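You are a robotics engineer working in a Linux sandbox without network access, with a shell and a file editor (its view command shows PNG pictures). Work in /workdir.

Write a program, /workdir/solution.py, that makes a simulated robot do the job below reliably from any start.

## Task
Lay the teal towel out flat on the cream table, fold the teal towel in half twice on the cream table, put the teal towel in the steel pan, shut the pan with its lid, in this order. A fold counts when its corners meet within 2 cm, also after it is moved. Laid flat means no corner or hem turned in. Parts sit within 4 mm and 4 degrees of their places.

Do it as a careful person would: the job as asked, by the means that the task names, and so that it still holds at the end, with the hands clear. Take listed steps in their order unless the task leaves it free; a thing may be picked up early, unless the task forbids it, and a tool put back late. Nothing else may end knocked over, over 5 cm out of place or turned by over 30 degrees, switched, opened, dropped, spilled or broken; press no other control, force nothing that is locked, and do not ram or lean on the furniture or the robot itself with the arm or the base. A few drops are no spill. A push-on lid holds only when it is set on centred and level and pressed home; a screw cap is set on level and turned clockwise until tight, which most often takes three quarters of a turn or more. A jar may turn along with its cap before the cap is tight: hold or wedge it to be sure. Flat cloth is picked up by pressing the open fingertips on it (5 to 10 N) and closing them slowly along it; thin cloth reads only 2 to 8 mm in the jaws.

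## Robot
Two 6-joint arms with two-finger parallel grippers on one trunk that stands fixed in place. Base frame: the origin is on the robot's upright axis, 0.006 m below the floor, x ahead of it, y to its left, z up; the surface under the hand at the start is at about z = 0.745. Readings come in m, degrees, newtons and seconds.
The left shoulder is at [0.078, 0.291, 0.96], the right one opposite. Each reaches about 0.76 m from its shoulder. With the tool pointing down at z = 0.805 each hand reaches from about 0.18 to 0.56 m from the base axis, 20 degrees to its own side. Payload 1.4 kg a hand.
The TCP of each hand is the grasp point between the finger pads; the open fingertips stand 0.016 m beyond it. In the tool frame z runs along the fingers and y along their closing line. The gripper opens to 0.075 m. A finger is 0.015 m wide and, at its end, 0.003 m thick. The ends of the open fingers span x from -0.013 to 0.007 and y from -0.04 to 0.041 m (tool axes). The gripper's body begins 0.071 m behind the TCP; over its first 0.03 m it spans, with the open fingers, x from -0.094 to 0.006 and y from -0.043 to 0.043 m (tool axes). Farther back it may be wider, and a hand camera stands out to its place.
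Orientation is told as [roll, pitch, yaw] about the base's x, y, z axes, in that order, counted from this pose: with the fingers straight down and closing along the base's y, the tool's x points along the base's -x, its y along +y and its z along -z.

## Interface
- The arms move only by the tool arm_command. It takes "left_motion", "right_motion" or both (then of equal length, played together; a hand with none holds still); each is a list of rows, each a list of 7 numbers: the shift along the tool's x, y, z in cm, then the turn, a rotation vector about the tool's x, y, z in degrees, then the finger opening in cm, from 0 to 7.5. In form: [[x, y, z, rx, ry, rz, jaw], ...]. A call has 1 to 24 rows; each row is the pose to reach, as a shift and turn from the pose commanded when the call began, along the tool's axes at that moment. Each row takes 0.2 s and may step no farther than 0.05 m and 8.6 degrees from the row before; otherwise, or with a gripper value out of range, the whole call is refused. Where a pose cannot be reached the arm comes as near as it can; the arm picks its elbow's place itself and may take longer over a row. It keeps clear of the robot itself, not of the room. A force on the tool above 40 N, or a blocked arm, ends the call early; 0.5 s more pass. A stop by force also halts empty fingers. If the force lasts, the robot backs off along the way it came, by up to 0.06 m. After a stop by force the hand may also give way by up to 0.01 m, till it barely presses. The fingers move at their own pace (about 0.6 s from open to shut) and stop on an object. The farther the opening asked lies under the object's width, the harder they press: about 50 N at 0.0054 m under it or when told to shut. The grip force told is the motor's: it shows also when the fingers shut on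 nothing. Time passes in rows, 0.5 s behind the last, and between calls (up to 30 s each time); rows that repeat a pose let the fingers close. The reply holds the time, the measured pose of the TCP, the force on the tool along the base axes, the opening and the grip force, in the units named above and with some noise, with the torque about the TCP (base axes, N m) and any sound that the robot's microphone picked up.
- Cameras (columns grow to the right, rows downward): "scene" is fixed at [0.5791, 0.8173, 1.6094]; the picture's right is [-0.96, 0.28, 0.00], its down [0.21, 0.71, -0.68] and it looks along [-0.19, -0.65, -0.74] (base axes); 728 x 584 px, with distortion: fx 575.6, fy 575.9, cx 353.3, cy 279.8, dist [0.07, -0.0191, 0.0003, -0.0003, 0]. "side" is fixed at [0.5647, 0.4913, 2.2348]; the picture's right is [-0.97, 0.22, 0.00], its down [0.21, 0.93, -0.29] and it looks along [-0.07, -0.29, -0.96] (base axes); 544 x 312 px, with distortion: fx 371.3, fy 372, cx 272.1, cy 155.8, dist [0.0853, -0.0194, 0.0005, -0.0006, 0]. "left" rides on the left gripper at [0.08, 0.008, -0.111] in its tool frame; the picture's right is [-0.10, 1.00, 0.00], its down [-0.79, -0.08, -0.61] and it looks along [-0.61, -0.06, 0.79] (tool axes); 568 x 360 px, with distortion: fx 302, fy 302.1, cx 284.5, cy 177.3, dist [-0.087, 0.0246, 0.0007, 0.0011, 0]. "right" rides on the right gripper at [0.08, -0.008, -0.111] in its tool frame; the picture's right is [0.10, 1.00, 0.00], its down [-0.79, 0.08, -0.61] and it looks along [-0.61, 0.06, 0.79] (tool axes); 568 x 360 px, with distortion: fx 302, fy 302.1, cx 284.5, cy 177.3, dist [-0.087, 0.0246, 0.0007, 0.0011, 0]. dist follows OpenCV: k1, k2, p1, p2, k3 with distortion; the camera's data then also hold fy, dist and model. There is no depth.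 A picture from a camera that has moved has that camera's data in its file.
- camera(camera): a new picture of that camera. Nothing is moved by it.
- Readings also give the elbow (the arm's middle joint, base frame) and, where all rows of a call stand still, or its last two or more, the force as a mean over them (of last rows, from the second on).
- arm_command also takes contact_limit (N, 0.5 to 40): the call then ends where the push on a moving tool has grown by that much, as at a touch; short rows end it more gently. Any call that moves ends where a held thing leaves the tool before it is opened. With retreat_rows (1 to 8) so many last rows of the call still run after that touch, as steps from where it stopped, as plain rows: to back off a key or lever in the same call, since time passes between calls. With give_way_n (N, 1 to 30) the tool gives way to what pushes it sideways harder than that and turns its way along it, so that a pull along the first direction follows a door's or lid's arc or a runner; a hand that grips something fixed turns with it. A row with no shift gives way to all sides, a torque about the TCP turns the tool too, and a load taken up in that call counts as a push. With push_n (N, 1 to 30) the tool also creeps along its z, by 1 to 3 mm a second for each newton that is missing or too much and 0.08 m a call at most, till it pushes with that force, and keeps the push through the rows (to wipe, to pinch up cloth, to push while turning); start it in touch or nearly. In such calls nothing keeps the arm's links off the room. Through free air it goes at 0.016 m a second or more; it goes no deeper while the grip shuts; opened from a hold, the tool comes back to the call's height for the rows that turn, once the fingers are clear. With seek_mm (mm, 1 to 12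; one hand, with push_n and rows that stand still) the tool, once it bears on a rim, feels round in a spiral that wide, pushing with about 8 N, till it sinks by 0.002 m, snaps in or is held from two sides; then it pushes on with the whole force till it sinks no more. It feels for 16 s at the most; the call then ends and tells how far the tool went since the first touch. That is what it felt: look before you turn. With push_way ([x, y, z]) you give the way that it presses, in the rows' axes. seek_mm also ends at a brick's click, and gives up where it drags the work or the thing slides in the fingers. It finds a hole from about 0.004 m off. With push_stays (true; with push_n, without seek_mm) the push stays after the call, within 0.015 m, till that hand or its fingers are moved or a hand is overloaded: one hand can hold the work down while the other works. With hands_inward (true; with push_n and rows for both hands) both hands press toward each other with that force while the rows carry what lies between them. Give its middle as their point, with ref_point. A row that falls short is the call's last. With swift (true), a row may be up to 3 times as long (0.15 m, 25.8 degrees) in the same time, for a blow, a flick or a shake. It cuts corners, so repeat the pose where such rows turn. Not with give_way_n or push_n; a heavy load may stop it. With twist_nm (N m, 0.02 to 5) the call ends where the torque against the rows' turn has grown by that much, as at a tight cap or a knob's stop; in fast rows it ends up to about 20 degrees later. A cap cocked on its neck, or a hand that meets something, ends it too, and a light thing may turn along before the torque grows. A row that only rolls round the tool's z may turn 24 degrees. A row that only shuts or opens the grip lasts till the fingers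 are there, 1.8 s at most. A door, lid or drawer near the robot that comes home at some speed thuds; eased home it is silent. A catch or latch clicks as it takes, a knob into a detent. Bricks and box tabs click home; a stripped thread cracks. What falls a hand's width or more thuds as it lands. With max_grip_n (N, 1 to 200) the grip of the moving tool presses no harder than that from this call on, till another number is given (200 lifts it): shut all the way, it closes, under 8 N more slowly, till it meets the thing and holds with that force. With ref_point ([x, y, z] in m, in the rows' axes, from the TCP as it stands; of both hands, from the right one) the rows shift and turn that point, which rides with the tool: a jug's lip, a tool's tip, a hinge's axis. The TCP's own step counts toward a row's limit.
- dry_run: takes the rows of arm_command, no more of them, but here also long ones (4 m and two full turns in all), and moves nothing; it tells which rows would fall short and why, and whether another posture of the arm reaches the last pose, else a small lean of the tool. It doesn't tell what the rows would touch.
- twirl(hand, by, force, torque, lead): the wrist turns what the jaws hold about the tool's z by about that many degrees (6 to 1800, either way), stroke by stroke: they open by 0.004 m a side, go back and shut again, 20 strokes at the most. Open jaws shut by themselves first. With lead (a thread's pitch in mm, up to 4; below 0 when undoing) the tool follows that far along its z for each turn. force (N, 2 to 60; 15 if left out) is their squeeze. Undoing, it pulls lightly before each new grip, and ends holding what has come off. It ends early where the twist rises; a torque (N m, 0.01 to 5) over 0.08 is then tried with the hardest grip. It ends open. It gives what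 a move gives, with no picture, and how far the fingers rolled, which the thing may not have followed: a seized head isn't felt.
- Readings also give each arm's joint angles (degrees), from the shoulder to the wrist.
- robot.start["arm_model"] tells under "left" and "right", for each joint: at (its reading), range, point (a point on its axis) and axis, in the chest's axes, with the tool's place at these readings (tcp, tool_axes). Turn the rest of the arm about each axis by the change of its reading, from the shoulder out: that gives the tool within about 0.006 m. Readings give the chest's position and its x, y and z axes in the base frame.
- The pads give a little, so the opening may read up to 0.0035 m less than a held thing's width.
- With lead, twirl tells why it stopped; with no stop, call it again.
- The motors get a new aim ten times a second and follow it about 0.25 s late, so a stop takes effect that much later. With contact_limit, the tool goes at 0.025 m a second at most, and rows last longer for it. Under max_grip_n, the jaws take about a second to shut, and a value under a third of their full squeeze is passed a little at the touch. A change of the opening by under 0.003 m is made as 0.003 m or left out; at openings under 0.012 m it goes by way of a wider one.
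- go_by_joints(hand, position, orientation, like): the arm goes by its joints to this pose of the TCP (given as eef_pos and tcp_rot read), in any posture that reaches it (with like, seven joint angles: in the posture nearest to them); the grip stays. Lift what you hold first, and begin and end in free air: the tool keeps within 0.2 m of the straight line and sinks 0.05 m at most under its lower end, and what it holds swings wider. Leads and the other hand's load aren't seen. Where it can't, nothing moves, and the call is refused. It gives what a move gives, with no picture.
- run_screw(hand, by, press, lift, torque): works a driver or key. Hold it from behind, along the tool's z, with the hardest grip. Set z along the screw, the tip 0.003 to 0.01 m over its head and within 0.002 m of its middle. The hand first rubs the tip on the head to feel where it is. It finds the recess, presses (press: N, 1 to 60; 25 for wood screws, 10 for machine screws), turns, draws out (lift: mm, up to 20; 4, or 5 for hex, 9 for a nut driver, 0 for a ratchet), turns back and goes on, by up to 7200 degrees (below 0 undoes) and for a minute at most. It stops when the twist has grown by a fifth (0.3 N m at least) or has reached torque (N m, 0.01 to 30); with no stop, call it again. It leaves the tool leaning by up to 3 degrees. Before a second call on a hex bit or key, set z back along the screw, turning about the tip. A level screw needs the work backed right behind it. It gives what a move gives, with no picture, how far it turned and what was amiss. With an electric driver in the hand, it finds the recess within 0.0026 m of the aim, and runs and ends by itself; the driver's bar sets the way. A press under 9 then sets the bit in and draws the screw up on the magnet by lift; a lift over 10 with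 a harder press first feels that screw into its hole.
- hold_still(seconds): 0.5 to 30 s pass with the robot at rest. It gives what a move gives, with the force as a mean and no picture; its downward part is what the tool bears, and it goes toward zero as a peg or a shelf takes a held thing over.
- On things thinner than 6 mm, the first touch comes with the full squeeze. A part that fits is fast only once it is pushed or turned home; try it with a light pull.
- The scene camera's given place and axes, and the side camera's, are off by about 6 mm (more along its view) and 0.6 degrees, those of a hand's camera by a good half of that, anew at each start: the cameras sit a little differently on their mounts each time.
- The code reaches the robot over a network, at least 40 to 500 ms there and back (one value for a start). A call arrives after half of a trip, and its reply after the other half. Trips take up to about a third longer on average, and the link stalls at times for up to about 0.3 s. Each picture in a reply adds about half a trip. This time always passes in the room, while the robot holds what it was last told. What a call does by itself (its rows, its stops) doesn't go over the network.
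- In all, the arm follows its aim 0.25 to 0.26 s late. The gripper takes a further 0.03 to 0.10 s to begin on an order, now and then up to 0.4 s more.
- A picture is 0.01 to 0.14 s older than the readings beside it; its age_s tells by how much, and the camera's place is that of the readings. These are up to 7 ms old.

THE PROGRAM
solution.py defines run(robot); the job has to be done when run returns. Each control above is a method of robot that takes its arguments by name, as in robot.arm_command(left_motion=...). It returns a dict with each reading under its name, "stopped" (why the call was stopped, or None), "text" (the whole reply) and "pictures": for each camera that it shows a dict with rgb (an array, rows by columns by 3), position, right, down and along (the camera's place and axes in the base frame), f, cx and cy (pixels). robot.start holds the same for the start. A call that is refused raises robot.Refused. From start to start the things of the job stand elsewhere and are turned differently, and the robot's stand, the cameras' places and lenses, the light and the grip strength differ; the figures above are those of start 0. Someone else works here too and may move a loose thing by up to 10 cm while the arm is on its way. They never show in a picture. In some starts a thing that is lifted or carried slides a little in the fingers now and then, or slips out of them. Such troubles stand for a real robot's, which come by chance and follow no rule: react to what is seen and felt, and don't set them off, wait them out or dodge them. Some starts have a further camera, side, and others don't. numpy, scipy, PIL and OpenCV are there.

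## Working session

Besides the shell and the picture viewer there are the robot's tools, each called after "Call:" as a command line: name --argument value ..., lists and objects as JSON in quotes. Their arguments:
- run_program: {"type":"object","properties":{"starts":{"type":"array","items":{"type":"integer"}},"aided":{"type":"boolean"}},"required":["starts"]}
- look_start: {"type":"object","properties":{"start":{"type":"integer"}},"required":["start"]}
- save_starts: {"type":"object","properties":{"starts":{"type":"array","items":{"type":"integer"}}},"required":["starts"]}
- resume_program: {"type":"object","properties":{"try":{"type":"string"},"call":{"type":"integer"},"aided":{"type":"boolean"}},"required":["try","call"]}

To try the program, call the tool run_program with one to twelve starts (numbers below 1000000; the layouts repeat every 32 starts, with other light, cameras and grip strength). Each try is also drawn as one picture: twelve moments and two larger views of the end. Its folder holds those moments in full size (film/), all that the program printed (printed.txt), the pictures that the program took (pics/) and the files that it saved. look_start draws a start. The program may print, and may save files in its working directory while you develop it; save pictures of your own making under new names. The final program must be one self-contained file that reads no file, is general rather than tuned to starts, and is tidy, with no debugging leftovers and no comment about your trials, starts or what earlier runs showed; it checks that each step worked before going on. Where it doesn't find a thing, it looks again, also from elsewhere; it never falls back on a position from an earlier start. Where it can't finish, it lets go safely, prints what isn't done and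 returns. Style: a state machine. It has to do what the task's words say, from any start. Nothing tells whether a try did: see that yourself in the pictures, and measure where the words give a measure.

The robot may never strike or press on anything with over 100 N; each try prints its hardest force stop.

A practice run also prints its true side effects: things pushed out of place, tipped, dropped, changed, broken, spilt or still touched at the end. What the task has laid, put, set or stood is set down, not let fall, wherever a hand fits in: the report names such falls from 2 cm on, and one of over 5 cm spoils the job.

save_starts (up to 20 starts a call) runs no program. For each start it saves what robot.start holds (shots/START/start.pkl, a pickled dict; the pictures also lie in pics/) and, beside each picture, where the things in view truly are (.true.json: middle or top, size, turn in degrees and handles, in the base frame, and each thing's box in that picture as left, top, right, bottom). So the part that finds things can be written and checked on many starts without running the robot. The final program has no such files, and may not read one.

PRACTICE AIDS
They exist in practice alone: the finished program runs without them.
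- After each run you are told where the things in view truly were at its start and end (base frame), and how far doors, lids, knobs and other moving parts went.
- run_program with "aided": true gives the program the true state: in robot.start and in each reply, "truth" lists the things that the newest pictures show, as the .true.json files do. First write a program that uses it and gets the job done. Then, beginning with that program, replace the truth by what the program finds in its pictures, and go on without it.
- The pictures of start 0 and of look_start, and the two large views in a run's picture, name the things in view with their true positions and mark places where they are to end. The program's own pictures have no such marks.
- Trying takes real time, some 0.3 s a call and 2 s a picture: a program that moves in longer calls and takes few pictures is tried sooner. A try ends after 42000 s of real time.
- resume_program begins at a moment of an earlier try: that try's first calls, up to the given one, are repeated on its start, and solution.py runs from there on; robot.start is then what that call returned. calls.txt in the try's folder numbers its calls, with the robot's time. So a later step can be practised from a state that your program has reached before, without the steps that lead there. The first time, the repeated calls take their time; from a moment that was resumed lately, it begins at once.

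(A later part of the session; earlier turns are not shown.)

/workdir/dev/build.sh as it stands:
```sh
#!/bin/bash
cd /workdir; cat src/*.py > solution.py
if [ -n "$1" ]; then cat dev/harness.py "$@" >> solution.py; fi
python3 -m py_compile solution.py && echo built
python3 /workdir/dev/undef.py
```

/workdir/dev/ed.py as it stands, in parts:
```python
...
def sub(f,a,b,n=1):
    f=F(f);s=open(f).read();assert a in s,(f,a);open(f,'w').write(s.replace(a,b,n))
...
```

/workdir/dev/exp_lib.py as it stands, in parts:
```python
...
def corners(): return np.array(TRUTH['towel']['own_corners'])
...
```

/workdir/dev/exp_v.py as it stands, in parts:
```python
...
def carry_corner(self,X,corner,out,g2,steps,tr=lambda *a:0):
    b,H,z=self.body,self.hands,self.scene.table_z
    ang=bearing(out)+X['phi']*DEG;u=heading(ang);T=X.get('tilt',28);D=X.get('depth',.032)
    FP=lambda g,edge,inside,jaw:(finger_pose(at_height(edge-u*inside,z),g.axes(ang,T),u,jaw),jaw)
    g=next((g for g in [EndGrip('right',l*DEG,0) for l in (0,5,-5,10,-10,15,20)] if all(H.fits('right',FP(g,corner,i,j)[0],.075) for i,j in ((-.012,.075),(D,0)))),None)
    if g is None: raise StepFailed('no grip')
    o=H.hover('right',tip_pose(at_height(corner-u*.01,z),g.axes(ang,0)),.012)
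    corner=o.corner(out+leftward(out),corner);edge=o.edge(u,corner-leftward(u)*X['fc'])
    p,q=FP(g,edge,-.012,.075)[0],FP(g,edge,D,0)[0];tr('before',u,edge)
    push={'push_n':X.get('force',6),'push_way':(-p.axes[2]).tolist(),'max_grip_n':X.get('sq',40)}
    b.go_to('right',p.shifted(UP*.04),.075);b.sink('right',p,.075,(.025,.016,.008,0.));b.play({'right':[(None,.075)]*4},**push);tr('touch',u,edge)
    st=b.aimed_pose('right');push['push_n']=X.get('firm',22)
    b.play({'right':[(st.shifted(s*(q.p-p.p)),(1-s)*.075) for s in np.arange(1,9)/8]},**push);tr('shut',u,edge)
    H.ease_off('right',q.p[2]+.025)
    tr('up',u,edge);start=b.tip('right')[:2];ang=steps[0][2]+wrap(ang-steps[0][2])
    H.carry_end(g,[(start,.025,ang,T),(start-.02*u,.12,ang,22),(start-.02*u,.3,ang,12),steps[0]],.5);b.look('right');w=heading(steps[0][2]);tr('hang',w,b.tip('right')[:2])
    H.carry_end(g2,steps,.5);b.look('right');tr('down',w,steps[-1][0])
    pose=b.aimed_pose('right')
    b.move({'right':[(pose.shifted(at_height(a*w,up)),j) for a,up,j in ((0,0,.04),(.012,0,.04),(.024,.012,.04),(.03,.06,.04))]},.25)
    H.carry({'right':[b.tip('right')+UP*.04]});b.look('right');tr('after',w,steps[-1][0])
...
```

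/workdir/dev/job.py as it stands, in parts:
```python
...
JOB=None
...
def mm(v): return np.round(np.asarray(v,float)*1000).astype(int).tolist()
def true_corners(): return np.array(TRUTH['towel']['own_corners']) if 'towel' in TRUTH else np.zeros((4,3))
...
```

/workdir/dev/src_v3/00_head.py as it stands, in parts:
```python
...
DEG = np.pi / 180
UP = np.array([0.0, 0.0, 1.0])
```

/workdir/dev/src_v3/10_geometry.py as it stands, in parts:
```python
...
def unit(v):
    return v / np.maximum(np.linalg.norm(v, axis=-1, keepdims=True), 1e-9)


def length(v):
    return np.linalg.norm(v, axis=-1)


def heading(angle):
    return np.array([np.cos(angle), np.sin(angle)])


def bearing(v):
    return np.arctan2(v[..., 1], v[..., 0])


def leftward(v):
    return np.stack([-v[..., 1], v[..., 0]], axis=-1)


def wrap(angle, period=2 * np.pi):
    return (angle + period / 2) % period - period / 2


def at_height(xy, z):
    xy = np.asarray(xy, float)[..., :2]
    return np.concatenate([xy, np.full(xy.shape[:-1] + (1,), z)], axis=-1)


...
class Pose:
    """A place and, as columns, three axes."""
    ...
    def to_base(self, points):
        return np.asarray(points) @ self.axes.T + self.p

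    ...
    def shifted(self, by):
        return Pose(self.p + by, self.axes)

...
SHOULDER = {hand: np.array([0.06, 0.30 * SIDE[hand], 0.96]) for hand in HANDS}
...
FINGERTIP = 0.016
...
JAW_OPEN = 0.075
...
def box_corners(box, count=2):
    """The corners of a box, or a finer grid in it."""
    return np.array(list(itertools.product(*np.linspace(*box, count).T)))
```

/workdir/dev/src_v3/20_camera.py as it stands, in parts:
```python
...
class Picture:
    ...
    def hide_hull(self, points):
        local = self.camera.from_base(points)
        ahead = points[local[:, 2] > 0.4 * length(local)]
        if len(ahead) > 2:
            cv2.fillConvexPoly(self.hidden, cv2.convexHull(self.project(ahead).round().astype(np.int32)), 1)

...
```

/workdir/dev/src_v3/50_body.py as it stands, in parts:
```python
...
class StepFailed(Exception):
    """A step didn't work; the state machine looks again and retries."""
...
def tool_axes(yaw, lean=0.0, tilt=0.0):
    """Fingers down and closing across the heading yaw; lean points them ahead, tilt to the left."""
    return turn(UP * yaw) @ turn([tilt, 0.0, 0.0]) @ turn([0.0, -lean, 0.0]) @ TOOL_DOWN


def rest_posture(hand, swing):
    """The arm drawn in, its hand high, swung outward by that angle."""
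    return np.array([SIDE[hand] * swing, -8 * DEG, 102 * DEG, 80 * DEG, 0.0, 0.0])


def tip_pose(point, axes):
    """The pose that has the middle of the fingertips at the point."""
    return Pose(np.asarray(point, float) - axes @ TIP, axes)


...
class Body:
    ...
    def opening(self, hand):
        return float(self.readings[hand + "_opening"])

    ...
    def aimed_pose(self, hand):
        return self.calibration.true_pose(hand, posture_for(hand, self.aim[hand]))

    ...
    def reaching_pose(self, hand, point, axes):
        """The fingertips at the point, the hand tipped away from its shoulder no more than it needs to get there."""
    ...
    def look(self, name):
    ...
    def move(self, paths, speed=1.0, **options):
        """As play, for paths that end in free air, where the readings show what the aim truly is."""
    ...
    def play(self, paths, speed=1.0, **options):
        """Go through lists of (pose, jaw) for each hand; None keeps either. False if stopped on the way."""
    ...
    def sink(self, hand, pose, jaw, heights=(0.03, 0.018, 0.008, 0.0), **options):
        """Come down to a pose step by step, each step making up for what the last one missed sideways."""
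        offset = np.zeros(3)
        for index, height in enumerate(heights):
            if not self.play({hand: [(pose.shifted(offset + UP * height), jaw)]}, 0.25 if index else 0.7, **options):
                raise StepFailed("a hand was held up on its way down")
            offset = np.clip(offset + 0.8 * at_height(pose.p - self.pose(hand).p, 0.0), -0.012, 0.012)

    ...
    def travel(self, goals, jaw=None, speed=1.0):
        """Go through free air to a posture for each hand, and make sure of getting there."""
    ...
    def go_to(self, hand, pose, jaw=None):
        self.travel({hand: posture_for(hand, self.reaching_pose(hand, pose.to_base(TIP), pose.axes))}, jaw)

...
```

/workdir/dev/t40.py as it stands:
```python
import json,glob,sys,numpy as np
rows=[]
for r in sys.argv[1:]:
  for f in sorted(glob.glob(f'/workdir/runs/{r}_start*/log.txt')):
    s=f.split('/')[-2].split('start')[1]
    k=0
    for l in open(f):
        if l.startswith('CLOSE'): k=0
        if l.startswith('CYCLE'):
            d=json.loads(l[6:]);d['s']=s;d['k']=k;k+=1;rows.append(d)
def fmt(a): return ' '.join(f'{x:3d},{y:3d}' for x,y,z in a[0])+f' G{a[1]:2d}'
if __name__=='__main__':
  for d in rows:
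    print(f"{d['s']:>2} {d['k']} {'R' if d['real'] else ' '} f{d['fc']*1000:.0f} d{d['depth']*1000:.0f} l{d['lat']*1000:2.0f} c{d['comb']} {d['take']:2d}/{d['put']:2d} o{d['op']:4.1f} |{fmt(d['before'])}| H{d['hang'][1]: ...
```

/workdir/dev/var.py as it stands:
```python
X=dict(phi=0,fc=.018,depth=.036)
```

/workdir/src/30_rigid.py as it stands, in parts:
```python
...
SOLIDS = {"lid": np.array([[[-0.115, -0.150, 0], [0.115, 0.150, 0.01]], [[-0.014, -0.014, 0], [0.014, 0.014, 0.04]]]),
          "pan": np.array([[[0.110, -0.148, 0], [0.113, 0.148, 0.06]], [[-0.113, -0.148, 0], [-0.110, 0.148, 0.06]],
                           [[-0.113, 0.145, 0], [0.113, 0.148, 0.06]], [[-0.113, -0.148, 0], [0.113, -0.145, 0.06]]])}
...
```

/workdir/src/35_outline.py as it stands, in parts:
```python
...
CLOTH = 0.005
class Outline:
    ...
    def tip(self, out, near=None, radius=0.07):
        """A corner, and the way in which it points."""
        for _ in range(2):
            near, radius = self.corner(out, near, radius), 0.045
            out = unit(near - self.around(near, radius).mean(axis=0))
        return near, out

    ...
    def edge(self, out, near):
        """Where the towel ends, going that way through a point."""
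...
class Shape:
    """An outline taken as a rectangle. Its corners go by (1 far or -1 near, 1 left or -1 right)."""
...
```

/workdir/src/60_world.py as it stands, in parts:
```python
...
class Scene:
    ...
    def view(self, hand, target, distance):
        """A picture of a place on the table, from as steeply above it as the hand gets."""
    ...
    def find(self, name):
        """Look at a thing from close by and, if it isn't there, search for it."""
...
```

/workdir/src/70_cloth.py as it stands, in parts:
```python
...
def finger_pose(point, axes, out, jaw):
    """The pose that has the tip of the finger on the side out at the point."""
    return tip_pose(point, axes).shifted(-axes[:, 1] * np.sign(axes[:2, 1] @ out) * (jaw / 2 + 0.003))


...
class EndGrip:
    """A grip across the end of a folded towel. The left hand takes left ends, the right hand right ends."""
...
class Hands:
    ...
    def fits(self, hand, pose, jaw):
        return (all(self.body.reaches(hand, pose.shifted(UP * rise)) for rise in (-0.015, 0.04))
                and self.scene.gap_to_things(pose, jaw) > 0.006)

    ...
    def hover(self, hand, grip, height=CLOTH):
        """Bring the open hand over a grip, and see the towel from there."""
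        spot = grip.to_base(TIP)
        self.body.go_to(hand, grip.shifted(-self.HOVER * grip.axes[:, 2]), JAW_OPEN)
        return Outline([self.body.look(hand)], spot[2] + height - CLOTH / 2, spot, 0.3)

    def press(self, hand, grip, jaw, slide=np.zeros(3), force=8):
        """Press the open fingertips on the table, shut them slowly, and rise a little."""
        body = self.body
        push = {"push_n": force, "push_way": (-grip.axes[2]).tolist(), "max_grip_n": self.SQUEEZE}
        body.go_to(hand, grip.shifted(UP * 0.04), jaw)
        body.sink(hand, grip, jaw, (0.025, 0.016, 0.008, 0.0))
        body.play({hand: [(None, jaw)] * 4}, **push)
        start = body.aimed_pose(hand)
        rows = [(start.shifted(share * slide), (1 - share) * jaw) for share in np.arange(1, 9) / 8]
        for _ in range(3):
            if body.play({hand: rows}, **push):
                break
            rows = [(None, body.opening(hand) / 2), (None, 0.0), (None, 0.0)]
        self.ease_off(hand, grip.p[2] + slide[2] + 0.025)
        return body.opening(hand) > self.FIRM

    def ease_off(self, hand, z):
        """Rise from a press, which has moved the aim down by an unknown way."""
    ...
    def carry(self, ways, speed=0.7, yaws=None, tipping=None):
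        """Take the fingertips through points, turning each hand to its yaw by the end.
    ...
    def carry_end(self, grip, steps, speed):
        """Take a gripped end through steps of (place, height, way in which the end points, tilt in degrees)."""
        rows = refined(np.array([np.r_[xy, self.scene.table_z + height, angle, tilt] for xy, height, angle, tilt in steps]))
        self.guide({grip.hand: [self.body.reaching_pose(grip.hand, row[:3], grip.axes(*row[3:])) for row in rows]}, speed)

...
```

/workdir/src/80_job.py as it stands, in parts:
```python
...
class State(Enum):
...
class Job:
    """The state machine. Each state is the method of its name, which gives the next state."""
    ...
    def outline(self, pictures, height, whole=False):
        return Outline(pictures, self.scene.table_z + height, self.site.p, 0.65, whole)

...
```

View /workdir/dev/t.png

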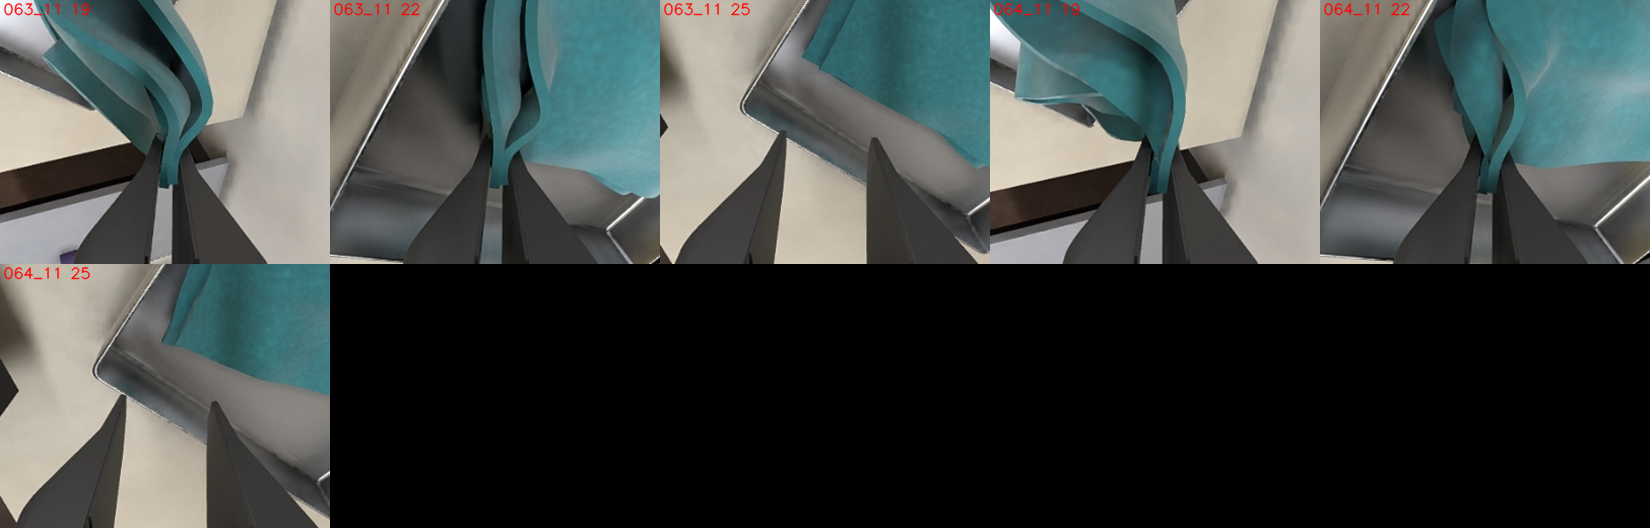

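```bash
cd /workdir && cat dev/ed.py && python3 - <<'EOF'
exec(open('dev/ed.py').read())
sub(70,'''        push = {"push_n": force, "push_way": (-grip.axes[2]).tolist(), "max_grip_n": self.SQUEEZE}''','''        push = {"push_way": (-grip.axes[2]).tolist(), "max_grip_n": self.SQUEEZE}''')
sub(70,'''[(None, jaw)] * 4}, **push)''','''[(None, jaw)] * 4}, push_n=force, **push)''')
sub(70,'''            if body.play({hand: rows}, **push):''','''            if body.play({hand: rows}, push_n=force + 10, **push):  # more, so that they don't ride up''')
EOF
cat > dev/exp_b3.py <<'EOF'
Job.MOST_VISITS=100
import json as _json
_rng=np.random.default_rng()
pick=lambda *v:v[_rng.integers(len(v))]
def _rel(w):
    c=true_corners()-UP*JOB.scene.table_z;c=c[JOB.order];d=c[:,:2]-c[1:3,:2].mean(0)
    return [mm(np.c_[d@leftward(w),-d@w,c[:,2]]),mm(length(d[:,None]-d).max())]
def close_look(self,corner,out,pitch):
    mount=self.body.calibration.mount('right');sight=unit(np.array([0.008,0,FINGERTIP])-mount.p)
    axes=tool_axes(bearing(-out),(pitch-30)*DEG);pose=Pose(at_height(corner,self.scene.table_z+.012)-axes@(mount.p+.225*sight),axes)
    with suppress(StepFailed): self.body.go_to('right',pose,JAW_OPEN)
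    return self.body.look('right')
def lay_steps(centre,angle,X,E):
    way=heading(angle);d=unit(way*.111+leftward(way)*.074);a=angle+X['psi']*DEG;S=-.135
    return [(centre+d*s,h,a,t) for s,h,t in ((-.05,.32,0),(S,.245,0),(S+.055,.185,0),(.03,.095,E/2),(.095,X['h'],E))]
def plan_lay(self,pan,X):
    best=None
    for lean,E,q in itertools.product(range(-20,41,5),(20,10,30,0,40),(1,-1)):
        g=EndGrip('right',lean*DEG,0);sq=bearing(pan.p-SHOULDER['right'])-np.pi/2-X['psi']*DEG;a=sq+wrap(pan.yaw+q*np.pi/2-sq)
        cost=abs(lean)+.7*abs(E-20)+abs(a-sq);steps=lay_steps(pan.p[:2],a,X,E);xy,h,aa,t=steps[-1]
        if (best is None or cost<best[0]) and self.hands.fits('right',tip_pose(at_height(xy,self.scene.table_z+h),g.axes(aa,t)),.04):
            with suppress(StepFailed):
                [self.body.reaching_pose('right',at_height(xy,self.scene.table_z+h),g.axes(aa,t)) for xy,h,aa,t in steps];best=(cost,g,steps,a)
    if best is None: raise StepFailed('no way')
    return best[1:]
def cycle(self,X,real):
    b,H,z=self.body,self.hands,self.scene.table_z;S=self.shape;u=-S.along;ang=bearing(u);corner=S.corners[1,-1];R=dict(X,real=real,n0=ROBOT.n,before=_rel(u))
    if real: pan=self.scene.find('pan');g2,steps,a=plan_lay(self,pan,X);centre=pan.p[:2]
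    else: centre=self.site.p[:2]+[-.045,0];a=self.site.yaw-np.pi/2;steps=lay_steps(centre,a,X,20)
    FP=lambda g,edge,s:(finger_pose(at_height(edge-u*(-.012+s*(X['depth']+.012)),z),g.axes(ang,X['tilt']+s*(28-X['tilt'])),u,.075*(1-s)),.075*(1-s))
    g=next((g for g in [EndGrip('right',l*DEG,0) for l in (0,5,-5,10,-10,15,20)] if all(H.fits('right',FP(g,corner-leftward(u)*X['fc'],s)[0],.075) for s in (0,1))),None)
    if g is None: raise StepFailed('no grip')
    if not real: g2=EndGrip('right',g.lean+X['lean']*DEG,0)
    o=H.hover('right',tip_pose(at_height(corner-leftward(u)*.02,z),g.axes(ang,0)),.012)
    corner=o.corner(u+leftward(u),corner);edge=o.edge(u,corner-leftward(u)*X['fc']);p=FP(g,edge,0)[0]
    push={'push_way':(-p.axes[2]).tolist(),'max_grip_n':X['sq']}
    b.go_to('right',p.shifted(UP*.04),.075);b.sink('right',p,.075,(.025,.016,.008,0.));b.play({'right':[(None,.075)]*4},push_n=6,**push)
    off=b.aimed_pose('right').p-p.p
    b.play({'right':[(q.shifted(off),j) for q,j in [FP(g,edge,s) for s in np.arange(1,9)/8]]},push_n=16,**push);ops=[b.opening('right')]
    H.ease_off('right',FP(g,edge,1)[0].p[2]+.025);ops+=[b.opening('right')]
    c=true_corners()[self.order]-b.tip('right');R['grip']=mm(np.c_[c[:,:2]@leftward(u),-c[:,:2]@u,c[:,2]])
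    start=b.tip('right')[:2];ang=steps[0][2]+wrap(ang-steps[0][2]);s2=start+u*X['pre']
    H.carry_end(g,[(start,.025,ang,28)]+[(s2,.03,ang,28)]*(X['pre']>0)+[(s2-.02*u,.12,ang,22),(s2-.02*u,.3,ang,12),steps[0]],.5);b.look('right');w=heading(a);R['hang']=_rel(w);ops+=[b.opening('right')]
    H.carry_end(g2,steps,.5);R['down']=_rel(w);ops+=[b.opening('right')]
    pose=b.aimed_pose('right');v=heading(steps[0][2])
    b.move({'right':[(pose.shifted(at_height(s*v,up)),.04) for s,up in ((0,0),(.012,0),(.024,.012),(.03,.06))]},.25)
    H.carry({'right':[b.tip('right')+UP*.04]});b.look('right')
    if real:
        picture=self.scene.view('right',pan.p,.4)
        for wall in SOLIDS['pan']: picture.hide_hull(pan.to_base(box_corners(wall+[[-.003],[.003]])))
        picture.towel&=~picture.hidden
    else: picture=self.scene.view('right',centre,.36)
    self.shape=S=Shape(self.outline([picture],2*CLOTH,True),a+np.pi/2)
    print('CYCLE',_json.dumps(dict(R,n=ROBOT.n,after=_rel(-S.along),ops=np.round(np.array(ops)*1000,1).tolist(),take=round(g.lean/DEG),put=round(g2.lean/DEG),end=steps[-1][3],size=mm(S.size),w=mm(S.widths),l=mm(S.lengths),rag=mm(S.raggedness),area=S.outline.area,dyaw=round((S.yaw-a)/DEG-90),off=mm([(S.centre-centre)@leftward(w),(S.centre-centre)@w]))))
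    return _rel(w)[1]
def _stow(self):
    out=-self.shape.along;corner=self.shape.corners[1,-1];self.order=np.argsort(self.z4)
    self.body.travel({'left':rest_posture('left',30*DEG)})
    close_look(self,corner,out,58);print('CLOSE',ROBOT.n,*corner,bearing(out),Job.FOLDING_GRIP,_rel(out))
    N=pick(3,5,7)
    for k in range(N):
        X=dict(fc=pick(.02,.026,.032),tilt=pick(14,28),depth=pick(.026,.036,.046),psi=pick(-10,10,30),pre=pick(0,.06),h=pick(.025,.04),lean=pick(0,15),sq=40)
        gap=cycle(self,X,k==N-1)
        if gap>36 or min(self.shape.widths)<.1: break
    self.stowed=False;self.folds=0
    return State.INSPECT
Job.stow=_stow
_fa=Job.fold_again
def _fa2(self): Job.FOLDING_GRIP=pick(.034,.048);return _fa(self)
Job.fold_again=_fa2
EOF
echo "MAX_T=2500;STOP_AT=('recover','inspect')" > dev/var.py; dev/build.sh dev/var.py dev/exp_b3.py dev/snap.py dev/job.py
cat > dev/t42.py <<'EOF'
import sys
__name__='x';exec(open('/workdir/dev/t40.py').read())
def line(d): return f"{d['s']:>2} {d['n']:3d} {d['k']}{'R' if d['real'] else ' '} f{d['fc']*1000:.0f} t{d['tilt']} d{d['depth']*1000:.0f} p{d['psi']:3d} r{d['pre']*100:.0f} h{d['h']*1000:.0f} {d['take']}/{d['put']:2d} o{d['ops'][1]:4.1f},{d['ops'][3]:4.1f} G{d['before'][1]:2d}|{fmt(d['after'])}| w{min(d['w'])} l{min(d['l'])} a{d['area']*1000:.0f} y{d['dyaw']}"
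if 't42' in sys.argv[0]:
  for d in rows: print(line(d))
EOF
```

```text
import glob
def F(k): return glob.glob(f'/workdir/src/{k}_*.py')[0] if isinstance(k,int) or k=='00' else '/workdir/'+k
def sub(f,a,b,n=1):
    f=F(f);s=open(f).read();assert a in s,(f,a);open(f,'w').write(s.replace(a,b,n))
def put(f,head,new):
    """replace the def/class that starts with head by new"""
    f=F(f);L=open(f).read().split('\n');k=[i for i,l in enumerate(L) if l.lstrip().startswith(head)];assert len(k)==1,(head,k);i=k[0];ind=len(L[i])-len(L[i].lstrip());j=i+1
    while j<len(L) and (not L[j].strip() or len(L[j])-len(L[j].lstrip())>ind): j+=1
    while not L[j-1].strip(): j-=1
    open(f,'w').write('\n'.join(L[:i]+new.strip('\n').split('\n')+L[j:]) if new else '\n'.join(L[:i-1]+L[j:]))
def add(f,new): open(F(f),'a').write(new)
built
undefined set() set() unused set()
```

Call:
resume_program --try "046_start11" --call 391 --aided true

```text
start 11: the program ran to its end; ended at 873 s after 109 calls; force stops 1, the hardest at 40 N; side effects: none; picture: runs/065_start11/film.png
truly, at the start (base frame, m): teal towel middle [0.391, -0.135, 0.771], its own corners [[0.479, -0.072, 0.756], [0.402, -0.22, 0.753], [0.45, -0.175, 0.793], [0.278, -0.04, 0.753]], 26% lying open; cream table top [0.468, -0.143, 0.75], turned -99.0 degrees; steel pan top [0.409, -0.467, 0.754], turned 40.0 degrees; steel pan middle [0.409, -0.467, 0.78], turned 40.0 degrees; clear pan lid middle [0.476, 0.196, 0.77], turned -138.0 degrees
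truly, at the end (base frame, m): teal towel middle [0.398, -0.435, 0.773], its own corners [[0.284, -0.406, 0.757], [0.279, -0.435, 0.764], [0.278, -0.417, 0.763], [0.277, -0.409, 0.761]], 24% lying open; cream table top [0.468, -0.143, 0.75], turned -99.0 degrees; steel pan top [0.409, -0.467, 0.754], turned 40.0 degrees; steel pan middle [0.409, -0.467, 0.78], turned 40.0 degrees; clear pan lid middle [0.372, 0.362, 0.77], turned -94.0 degrees
```

```bash
cd /workdir && python3 dev/t42.py 065; grep -v CYCLE runs/065_start11/log.txt | cut -c1-200 | tail
```

```text
11  23 0  f32 t28 d46 p 30 r6 h40 0/15 o 8.3, 8.3 G14|-10,  3  -1, -1   1,  1  -2, 10 G11| w139 l205 a33 y15
11  44 1  f20 t28 d36 p 30 r0 h25 0/15 o 8.3, 7.7 G11|-10,  9  -1, -1   1,  1   0,  6 G14| w134 l206 a32 y18
11  65 2  f26 t28 d36 p 10 r0 h40 0/15 o11.9,11.2 G14|-11,  3  -3, -4   3,  4   7, 14 G21| w117 l205 a33 y11
11  85 3  f32 t28 d46 p-10 r0 h25 0/ 0 o10.4,10.1 G21| -7,  6  -2, -2   2,  2  11, 15 G21| w112 l172 a31 y-5
11 109 4R f26 t14 d26 p 10 r0 h40 0/ 0 o 9.9, 9.6 G21|-10,  0  -3, -3   3,  3  15, 16 G29| w149 l145 a28 y8
1 t688 STOW 
CLOSE 4 0.42213565227034533 0.022057790658161353 -1.5907936039461381 0.048 [[[-12, -2, 2], [0, 2, 5], [0, -2, 10], [-8, 10, 18]], 14]
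   STOP 13 row 7 (right hand): the force on the tool passed its limit at 40 N (the readings are from
     87 locate right True 0.99 moved 1 pan err [-1, -4, 1] -0.1
109 stop at inspect
real 442 cpu 3
```

```bash
cd /workdir && sed -i 's/push_n=16/push_n=12/' dev/exp_b3.py && sed -i 's/push_n=force + 10/push_n=force + 6/' src/70_cloth.py && echo "MAX_T=1700" > dev/var.py && dev/build.sh dev/var.py dev/exp_b3.py dev/job.py; python3 dev/show.py 5 330 065_11:17-23,38-44,59-65,79-85,103-109:rc
```

```text
built
undefined set() set() unused set()
```

View /workdir/dev/t.png

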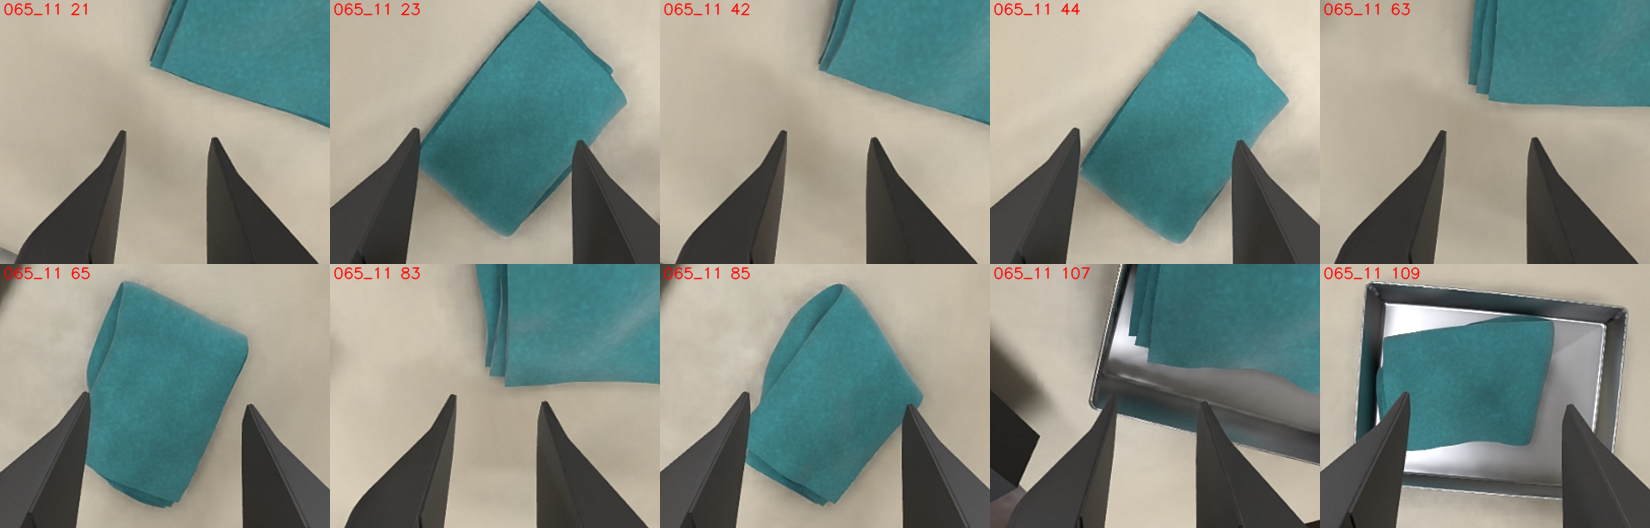

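```bash
cd /workdir && python3 - <<'EOF'
p='dev/exp_b3.py';s=open(p).read()
s=s.replace("d=unit(way*.111+leftward(way)*.074);a=","d=heading(angle+20*DEG);a=").replace("psi=pick(-10,10,30)","psi=pick(12,22,32)").replace("(.03,.095,E/2),(.095,X['h'],E)","(.025,.09,E/2),(.085,X['h'],E)").replace("(S,.245,0),(S+.055,.185,0)","(S,.235,0),(S+.055,.175,0)")
open(p,'w').write(s)
EOF
dev/build.sh dev/var.py dev/exp_b3.py dev/job.py
```

```text
built
undefined set() set() unused set()
```

Call:
run_program --starts '[0,1,2,3,6,7,16,17,18,22,24,26]' --aided true

```text
start 0: the program ran to its end; ended at 1720 s after 844 calls; force stops 0; side effects: face towel is still touched; picture: runs/066_start0/film.png
truly, at the start (base frame, m): teal towel middle [0.449, 0.132, 0.768], its own corners [[0.499, 0.223, 0.75], [0.488, 0.058, 0.748], [0.531, 0.117, 0.781], [0.306, 0.186, 0.748]], 26% lying open; cream table top [0.546, 0.077, 0.745], turned -91.0 degrees; steel pan top [0.512, -0.255, 0.749], turned 117.0 degrees; steel pan middle [0.512, -0.255, 0.775], turned 117.0 degrees; clear pan lid middle [0.457, 0.4, 0.765], turned -9.0 degrees
truly, at the end (base frame, m): teal towel middle [0.4, 0.287, 0.759], its own corners [[0.335, 0.36, 0.748], [0.357, 0.076, 0.776], [0.404, 0.123, 0.748], [0.399, 0.366, 0.797]], 37% lying open; cream table top [0.546, 0.077, 0.745], turned -91.0 degrees; steel pan top [0.512, -0.255, 0.749], turned 117.0 degrees; steel pan middle [0.512, -0.255, 0.775], turned 117.0 degrees; clear pan lid middle [0.373, 0.589, 0.765], turned 90.0 degrees

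start 1: the program ran to its end; ended at 1800 s after 1055 calls; force stops 0; side effects: none; picture: runs/066_start1/film.png
truly, at the start (base frame, m): teal towel middle [0.364, 0.027, 0.758], its own corners [[0.459, 0.082, 0.742], [0.357, -0.034, 0.739], [0.39, 0.007, 0.799], [0.259, 0.131, 0.74]], 28% lying open; cream table top [0.472, 0.017, 0.737], turned -96.0 degrees; steel pan top [0.435, -0.306, 0.741], turned -156.0 degrees; steel pan middle [0.435, -0.306, 0.767], turned -156.0 degrees; clear pan lid middle [0.51, 0.393, 0.757], turned 53.0 degrees
truly, at the end (base frame, m): teal towel middle [0.42, -0.33, 0.762], its own corners [[0.544, -0.392, 0.743], [0.542, -0.392, 0.749], [0.531, -0.395, 0.76], [0.433, -0.299, 0.755]], 23% lying open; cream table top [0.472, 0.017, 0.737], turned -96.0 degrees; steel pan top [0.435, -0.306, 0.741], turned -156.0 degrees; steel pan middle [0.435, -0.306, 0.767], turned -156.0 degrees; clear pan lid middle [0.356, 0.543, 0.757], turned 90.0 degrees

start 2: the program ran to its end; ended at 1749 s after 1026 calls; force stops 0; side effects: face towel is still touched; picture: runs/066_start2/film.png
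truly, at the start (base frame, m): teal towel middle [0.397, 0.07, 0.757], its own corners [[0.495, 0.107, 0.74], [0.384, -0.011, 0.738], [0.442, 0.024, 0.786], [0.316, 0.199, 0.739]], 26% lying open; cream table top [0.478, 0.038, 0.736], turned -87.0 degrees; steel pan top [0.319, -0.289, 0.74], turned -176.0 degrees; steel pan middle [0.319, -0.289, 0.766], turned -176.0 degrees; clear pan lid middle [0.394, 0.478, 0.756], turned 11.0 degrees
truly, at the end (base frame, m): teal towel middle [0.363, 0.229, 0.753], its own corners [[0.425, 0.033, 0.761], [0.405, 0.112, 0.769], [0.353, 0.37, 0.739], [0.36, 0.232, 0.738]], 32% lying open; cream table top [0.478, 0.038, 0.736], turned -87.0 degrees; steel pan top [0.319, -0.289, 0.74], turned -176.0 degrees; steel pan middle [0.319, -0.289, 0.766], turned -176.0 degrees; clear pan lid middle [0.278, 0.545, 0.756], turned 93.0 degrees

start 3: the program ran to its end; ended at 1710 s after 990 calls; force stops 0; side effects: none; picture: runs/066_start3/film.png
truly, at the start (base frame, m): teal towel middle [0.302, 0.071, 0.758], its own corners [[0.372, 0.149, 0.739], [0.316, -0.012, 0.737], [0.381, 0.042, 0.751], [0.17, 0.146, 0.737]], 24% lying open; cream table top [0.473, 0.071, 0.734], turned -84.0 degrees; steel pan top [0.463, -0.233, 0.738], turned -96.0 degrees; steel pan middle [0.463, -0.233, 0.764], turned -96.0 degrees; clear pan lid middle [0.3, 0.407, 0.754], turned 34.0 degrees
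truly, at the end (base frame, m): teal towel middle [0.416, 0.377, 0.757], its own corners [[0.393, 0.351, 0.763], [0.43, 0.515, 0.765], [0.451, 0.527, 0.778], [0.457, 0.256, 0.78]], 26% lying open; cream table top [0.473, 0.071, 0.734], turned -84.0 degrees; steel pan top [0.463, -0.233, 0.738], turned -96.0 degrees; steel pan middle [0.463, -0.233, 0.764], turned -96.0 degrees; clear pan lid middle [0.314, 0.543, 0.754], turned 93.0 degrees

start 6: the program ran to its end; ended at 1701 s after 1029 calls; force stops 0; side effects: none; picture: runs/066_start6/film.png
truly, at the start (base frame, m): teal towel middle [0.446, 0.102, 0.765], its own corners [[0.538, 0.165, 0.749], [0.473, 0.026, 0.755], [0.47, 0.082, 0.807], [0.335, 0.195, 0.746]], 26% lying open; cream table top [0.537, 0.115, 0.743], turned -87.0 degrees; steel pan top [0.464, -0.326, 0.747], turned 12.0 degrees; steel pan middle [0.464, -0.326, 0.773], turned 12.0 degrees; clear pan lid middle [0.502, 0.563, 0.763], turned -61.0 degrees
truly, at the end (base frame, m): teal towel middle [0.496, 0.092, 0.746], its own corners [[0.358, 0.321, 0.755], [0.336, -0.122, 0.748], [0.633, -0.138, 0.748], [0.655, 0.308, 0.746]], 100% lying open; cream table top [0.537, 0.115, 0.743], turned -87.0 degrees; steel pan top [0.501, -0.372, 0.747], turned 12.0 degrees; steel pan middle [0.501, -0.372, 0.773], turned 12.0 degrees; clear pan lid middle [0.38, 0.587, 0.763], turned -75.0 degrees

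start 7: the program ran to its end; ended at 1740 s after 1027 calls; force stops 0; side effects: none; picture: runs/066_start7/film.png
truly, at the start (base frame, m): teal towel middle [0.386, -0.153, 0.769], its own corners [[0.486, -0.11, 0.754], [0.371, -0.227, 0.751], [0.387, -0.162, 0.812], [0.295, -0.033, 0.751]], 29% lying open; cream table top [0.479, -0.13, 0.748], turned -104.0 degrees; steel pan top [0.417, -0.47, 0.752], turned 159.0 degrees; steel pan middle [0.417, -0.47, 0.778], turned 159.0 degrees; clear pan lid middle [0.438, 0.25, 0.768], turned 63.0 degrees
truly, at the end (base frame, m): teal towel middle [0.347, -0.027, 0.756], its own corners [[0.404, 0.197, 0.751], [0.412, -0.247, 0.751], [0.415, -0.25, 0.759], [0.41, 0.195, 0.755]], 51% lying open; cream table top [0.479, -0.13, 0.748], turned -104.0 degrees; steel pan top [0.417, -0.47, 0.752], turned 159.0 degrees; steel pan middle [0.417, -0.47, 0.778], turned 159.0 degrees; clear pan lid middle [0.431, 0.421, 0.768], turned 69.0 degrees

start 16: the program ran to its end; ended at 1714 s after 1064 calls; force stops 0; side effects: face towel is still touched; picture: runs/066_start16/film.png
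truly, at the start (base frame, m): teal towel middle [0.424, -0.037, 0.768], its own corners [[0.522, -0.009, 0.749], [0.395, -0.115, 0.747], [0.477, -0.102, 0.764], [0.356, 0.097, 0.748]], 25% lying open; cream table top [0.504, -0.022, 0.745], turned -89.0 degrees; steel pan top [0.384, -0.343, 0.749], turned 87.0 degrees; steel pan middle [0.384, -0.343, 0.775], turned 87.0 degrees; clear pan lid middle [0.496, 0.428, 0.765], turned -89.0 degrees
truly, at the end (base frame, m): teal towel middle [0.376, 0.009, 0.763], its own corners [[0.356, -0.224, 0.777], [0.393, 0.041, 0.747], [0.402, 0.229, 0.751], [0.472, -0.061, 0.747]], 31% lying open; cream table top [0.504, -0.022, 0.745], turned -89.0 degrees; steel pan top [0.384, -0.343, 0.749], turned 87.0 degrees; steel pan middle [0.384, -0.343, 0.775], turned 87.0 degrees; clear pan lid middle [0.445, 0.496, 0.765], turned -89.0 degrees

start 17: the program ran to its end; ended at 1722 s after 1079 calls; force stops 0; side effects: face towel is still touched; picture: runs/066_start17/film.png
truly, at the start (base frame, m): teal towel middle [0.447, 0.029, 0.768], its own corners [[0.547, 0.065, 0.751], [0.446, -0.044, 0.755], [0.499, -0.02, 0.782], [0.365, 0.157, 0.748]], 26% lying open; cream table top [0.481, -0.008, 0.745], turned -99.0 degrees; steel pan top [0.423, -0.362, 0.749], turned -43.0 degrees; steel pan middle [0.423, -0.362, 0.775], turned -43.0 degrees; clear pan lid middle [0.577, 0.355, 0.765], turned -15.0 degrees
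truly, at the end (base frame, m): teal towel middle [0.389, 0.209, 0.786], its own corners [[0.352, 0.327, 0.94], [0.47, 0.098, 0.748], [0.375, -0.003, 0.785], [0.401, 0.276, 0.748]], 30% lying open; cream table top [0.481, -0.008, 0.745], turned -99.0 degrees; steel pan top [0.423, -0.362, 0.749], turned -43.0 degrees; steel pan middle [0.423, -0.362, 0.775], turned -43.0 degrees; clear pan lid middle [0.382, 0.541, 0.765], turned -90.0 degrees

start 18: the program ran to its end; ended at 1710 s after 880 calls; force stops 1, the hardest at 40 N; side effects: face towel is still touched; picture: runs/066_start18/film.png
truly, at the start (base frame, m): teal towel middle [0.374, -0.101, 0.769], its own corners [[0.48, -0.064, 0.753], [0.379, -0.18, 0.759], [0.397, -0.125, 0.807], [0.293, 0.019, 0.75]], 27% lying open; cream table top [0.498, -0.192, 0.747], turned -102.0 degrees; steel pan top [0.407, -0.546, 0.751], turned -73.0 degrees; steel pan middle [0.407, -0.546, 0.777], turned -73.0 degrees; clear pan lid middle [0.463, 0.158, 0.767], turned 169.0 degrees
truly, at the end (base frame, m): teal towel middle [0.363, -0.133, 0.762], its own corners [[0.449, -0.201, 0.772], [0.461, -0.225, 0.755], [0.454, -0.225, 0.75], [0.45, -0.193, 0.757]], 24% lying open; cream table top [0.498, -0.192, 0.747], turned -102.0 degrees; steel pan top [0.407, -0.546, 0.751], turned -73.0 degrees; steel pan middle [0.407, -0.546, 0.777], turned -73.0 degrees; clear pan lid middle [0.43, 0.316, 0.767], turned -95.0 degrees

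start 22: the program ran to its end; ended at 1725 s after 1016 calls; force stops 0; side effects: none; picture: runs/066_start22/film.png
truly, at the start (base frame, m): teal towel middle [0.382, -0.055, 0.761], its own corners [[0.438, 0.035, 0.743], [0.421, -0.129, 0.742], [0.436, -0.069, 0.796], [0.243, 0.002, 0.743]], 27% lying open; cream table top [0.531, -0.041, 0.74], turned -84.0 degrees; steel pan top [0.553, -0.374, 0.744], turned 149.0 degrees; steel pan middle [0.553, -0.374, 0.77], turned 149.0 degrees; clear pan lid middle [0.56, 0.263, 0.76], turned 95.0 degrees
truly, at the end (base frame, m): teal towel middle [0.358, 0.055, 0.745], its own corners [[0.423, 0.279, 0.748], [0.42, -0.168, 0.749], [0.416, -0.168, 0.743], [0.423, 0.278, 0.743]], 52% lying open; cream table top [0.531, -0.041, 0.74], turned -84.0 degrees; steel pan top [0.553, -0.374, 0.744], turned 149.0 degrees; steel pan middle [0.553, -0.374, 0.77], turned 149.0 degrees; clear pan lid middle [0.489, 0.47, 0.76], turned 95.0 degrees

start 24: the program ran to its end; ended at 1728 s after 913 calls; force stops 2, the hardest at 40 N; side effects: face towel is still touched; picture: runs/066_start24/film.png
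truly, at the start (base frame, m): teal towel middle [0.437, -0.075, 0.753], its own corners [[0.529, -0.014, 0.739], [0.459, -0.146, 0.744], [0.478, -0.098, 0.775], [0.329, 0.025, 0.735]], 27% lying open; cream table top [0.542, -0.101, 0.732], turned -96.0 degrees; steel pan top [0.54, -0.413, 0.736], turned 85.0 degrees; steel pan middle [0.54, -0.413, 0.762], turned 85.0 degrees; clear pan lid middle [0.543, 0.237, 0.752], turned 129.0 degrees
truly, at the end (base frame, m): teal towel middle [0.438, 0.029, 0.738], its own corners [[0.332, 0.202, 0.735], [0.323, -0.202, 0.738], [0.588, -0.173, 0.76], [0.573, 0.241, 0.735]], 87% lying open; cream table top [0.542, -0.101, 0.732], turned -96.0 degrees; steel pan top [0.54, -0.413, 0.736], turned 85.0 degrees; steel pan middle [0.54, -0.413, 0.762], turned 85.0 degrees; clear pan lid middle [0.458, 0.407, 0.752], turned 84.0 degrees

start 26: the program ran to its end; ended at 1709 s after 1044 calls; force stops 1, the hardest at 40 N; side effects: none; picture: runs/066_start26/film.png
truly, at the start (base frame, m): teal towel middle [0.387, -0.038, 0.754], its own corners [[0.438, 0.053, 0.736], [0.427, -0.109, 0.735], [0.454, -0.046, 0.782], [0.241, 0.007, 0.735]], 26% lying open; cream table top [0.527, -0.069, 0.732], turned -89.0 degrees; steel pan top [0.502, -0.488, 0.736], turned 124.0 degrees; steel pan middle [0.502, -0.488, 0.762], turned 124.0 degrees; clear pan lid middle [0.529, 0.396, 0.752], turned -90.0 degrees
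truly, at the end (base frame, m): teal towel middle [0.447, 0.022, 0.735], its own corners [[0.303, -0.2, 0.743], [0.299, 0.245, 0.735], [0.594, 0.246, 0.735], [0.578, -0.181, 0.734]], 100% lying open; cream table top [0.527, -0.069, 0.732], turned -89.0 degrees; steel pan top [0.502, -0.488, 0.736], turned 124.0 degrees; steel pan middle [0.502, -0.488, 0.762], turned 124.0 degrees; clear pan lid middle [0.457, 0.453, 0.752], turned -90.0 degrees
```

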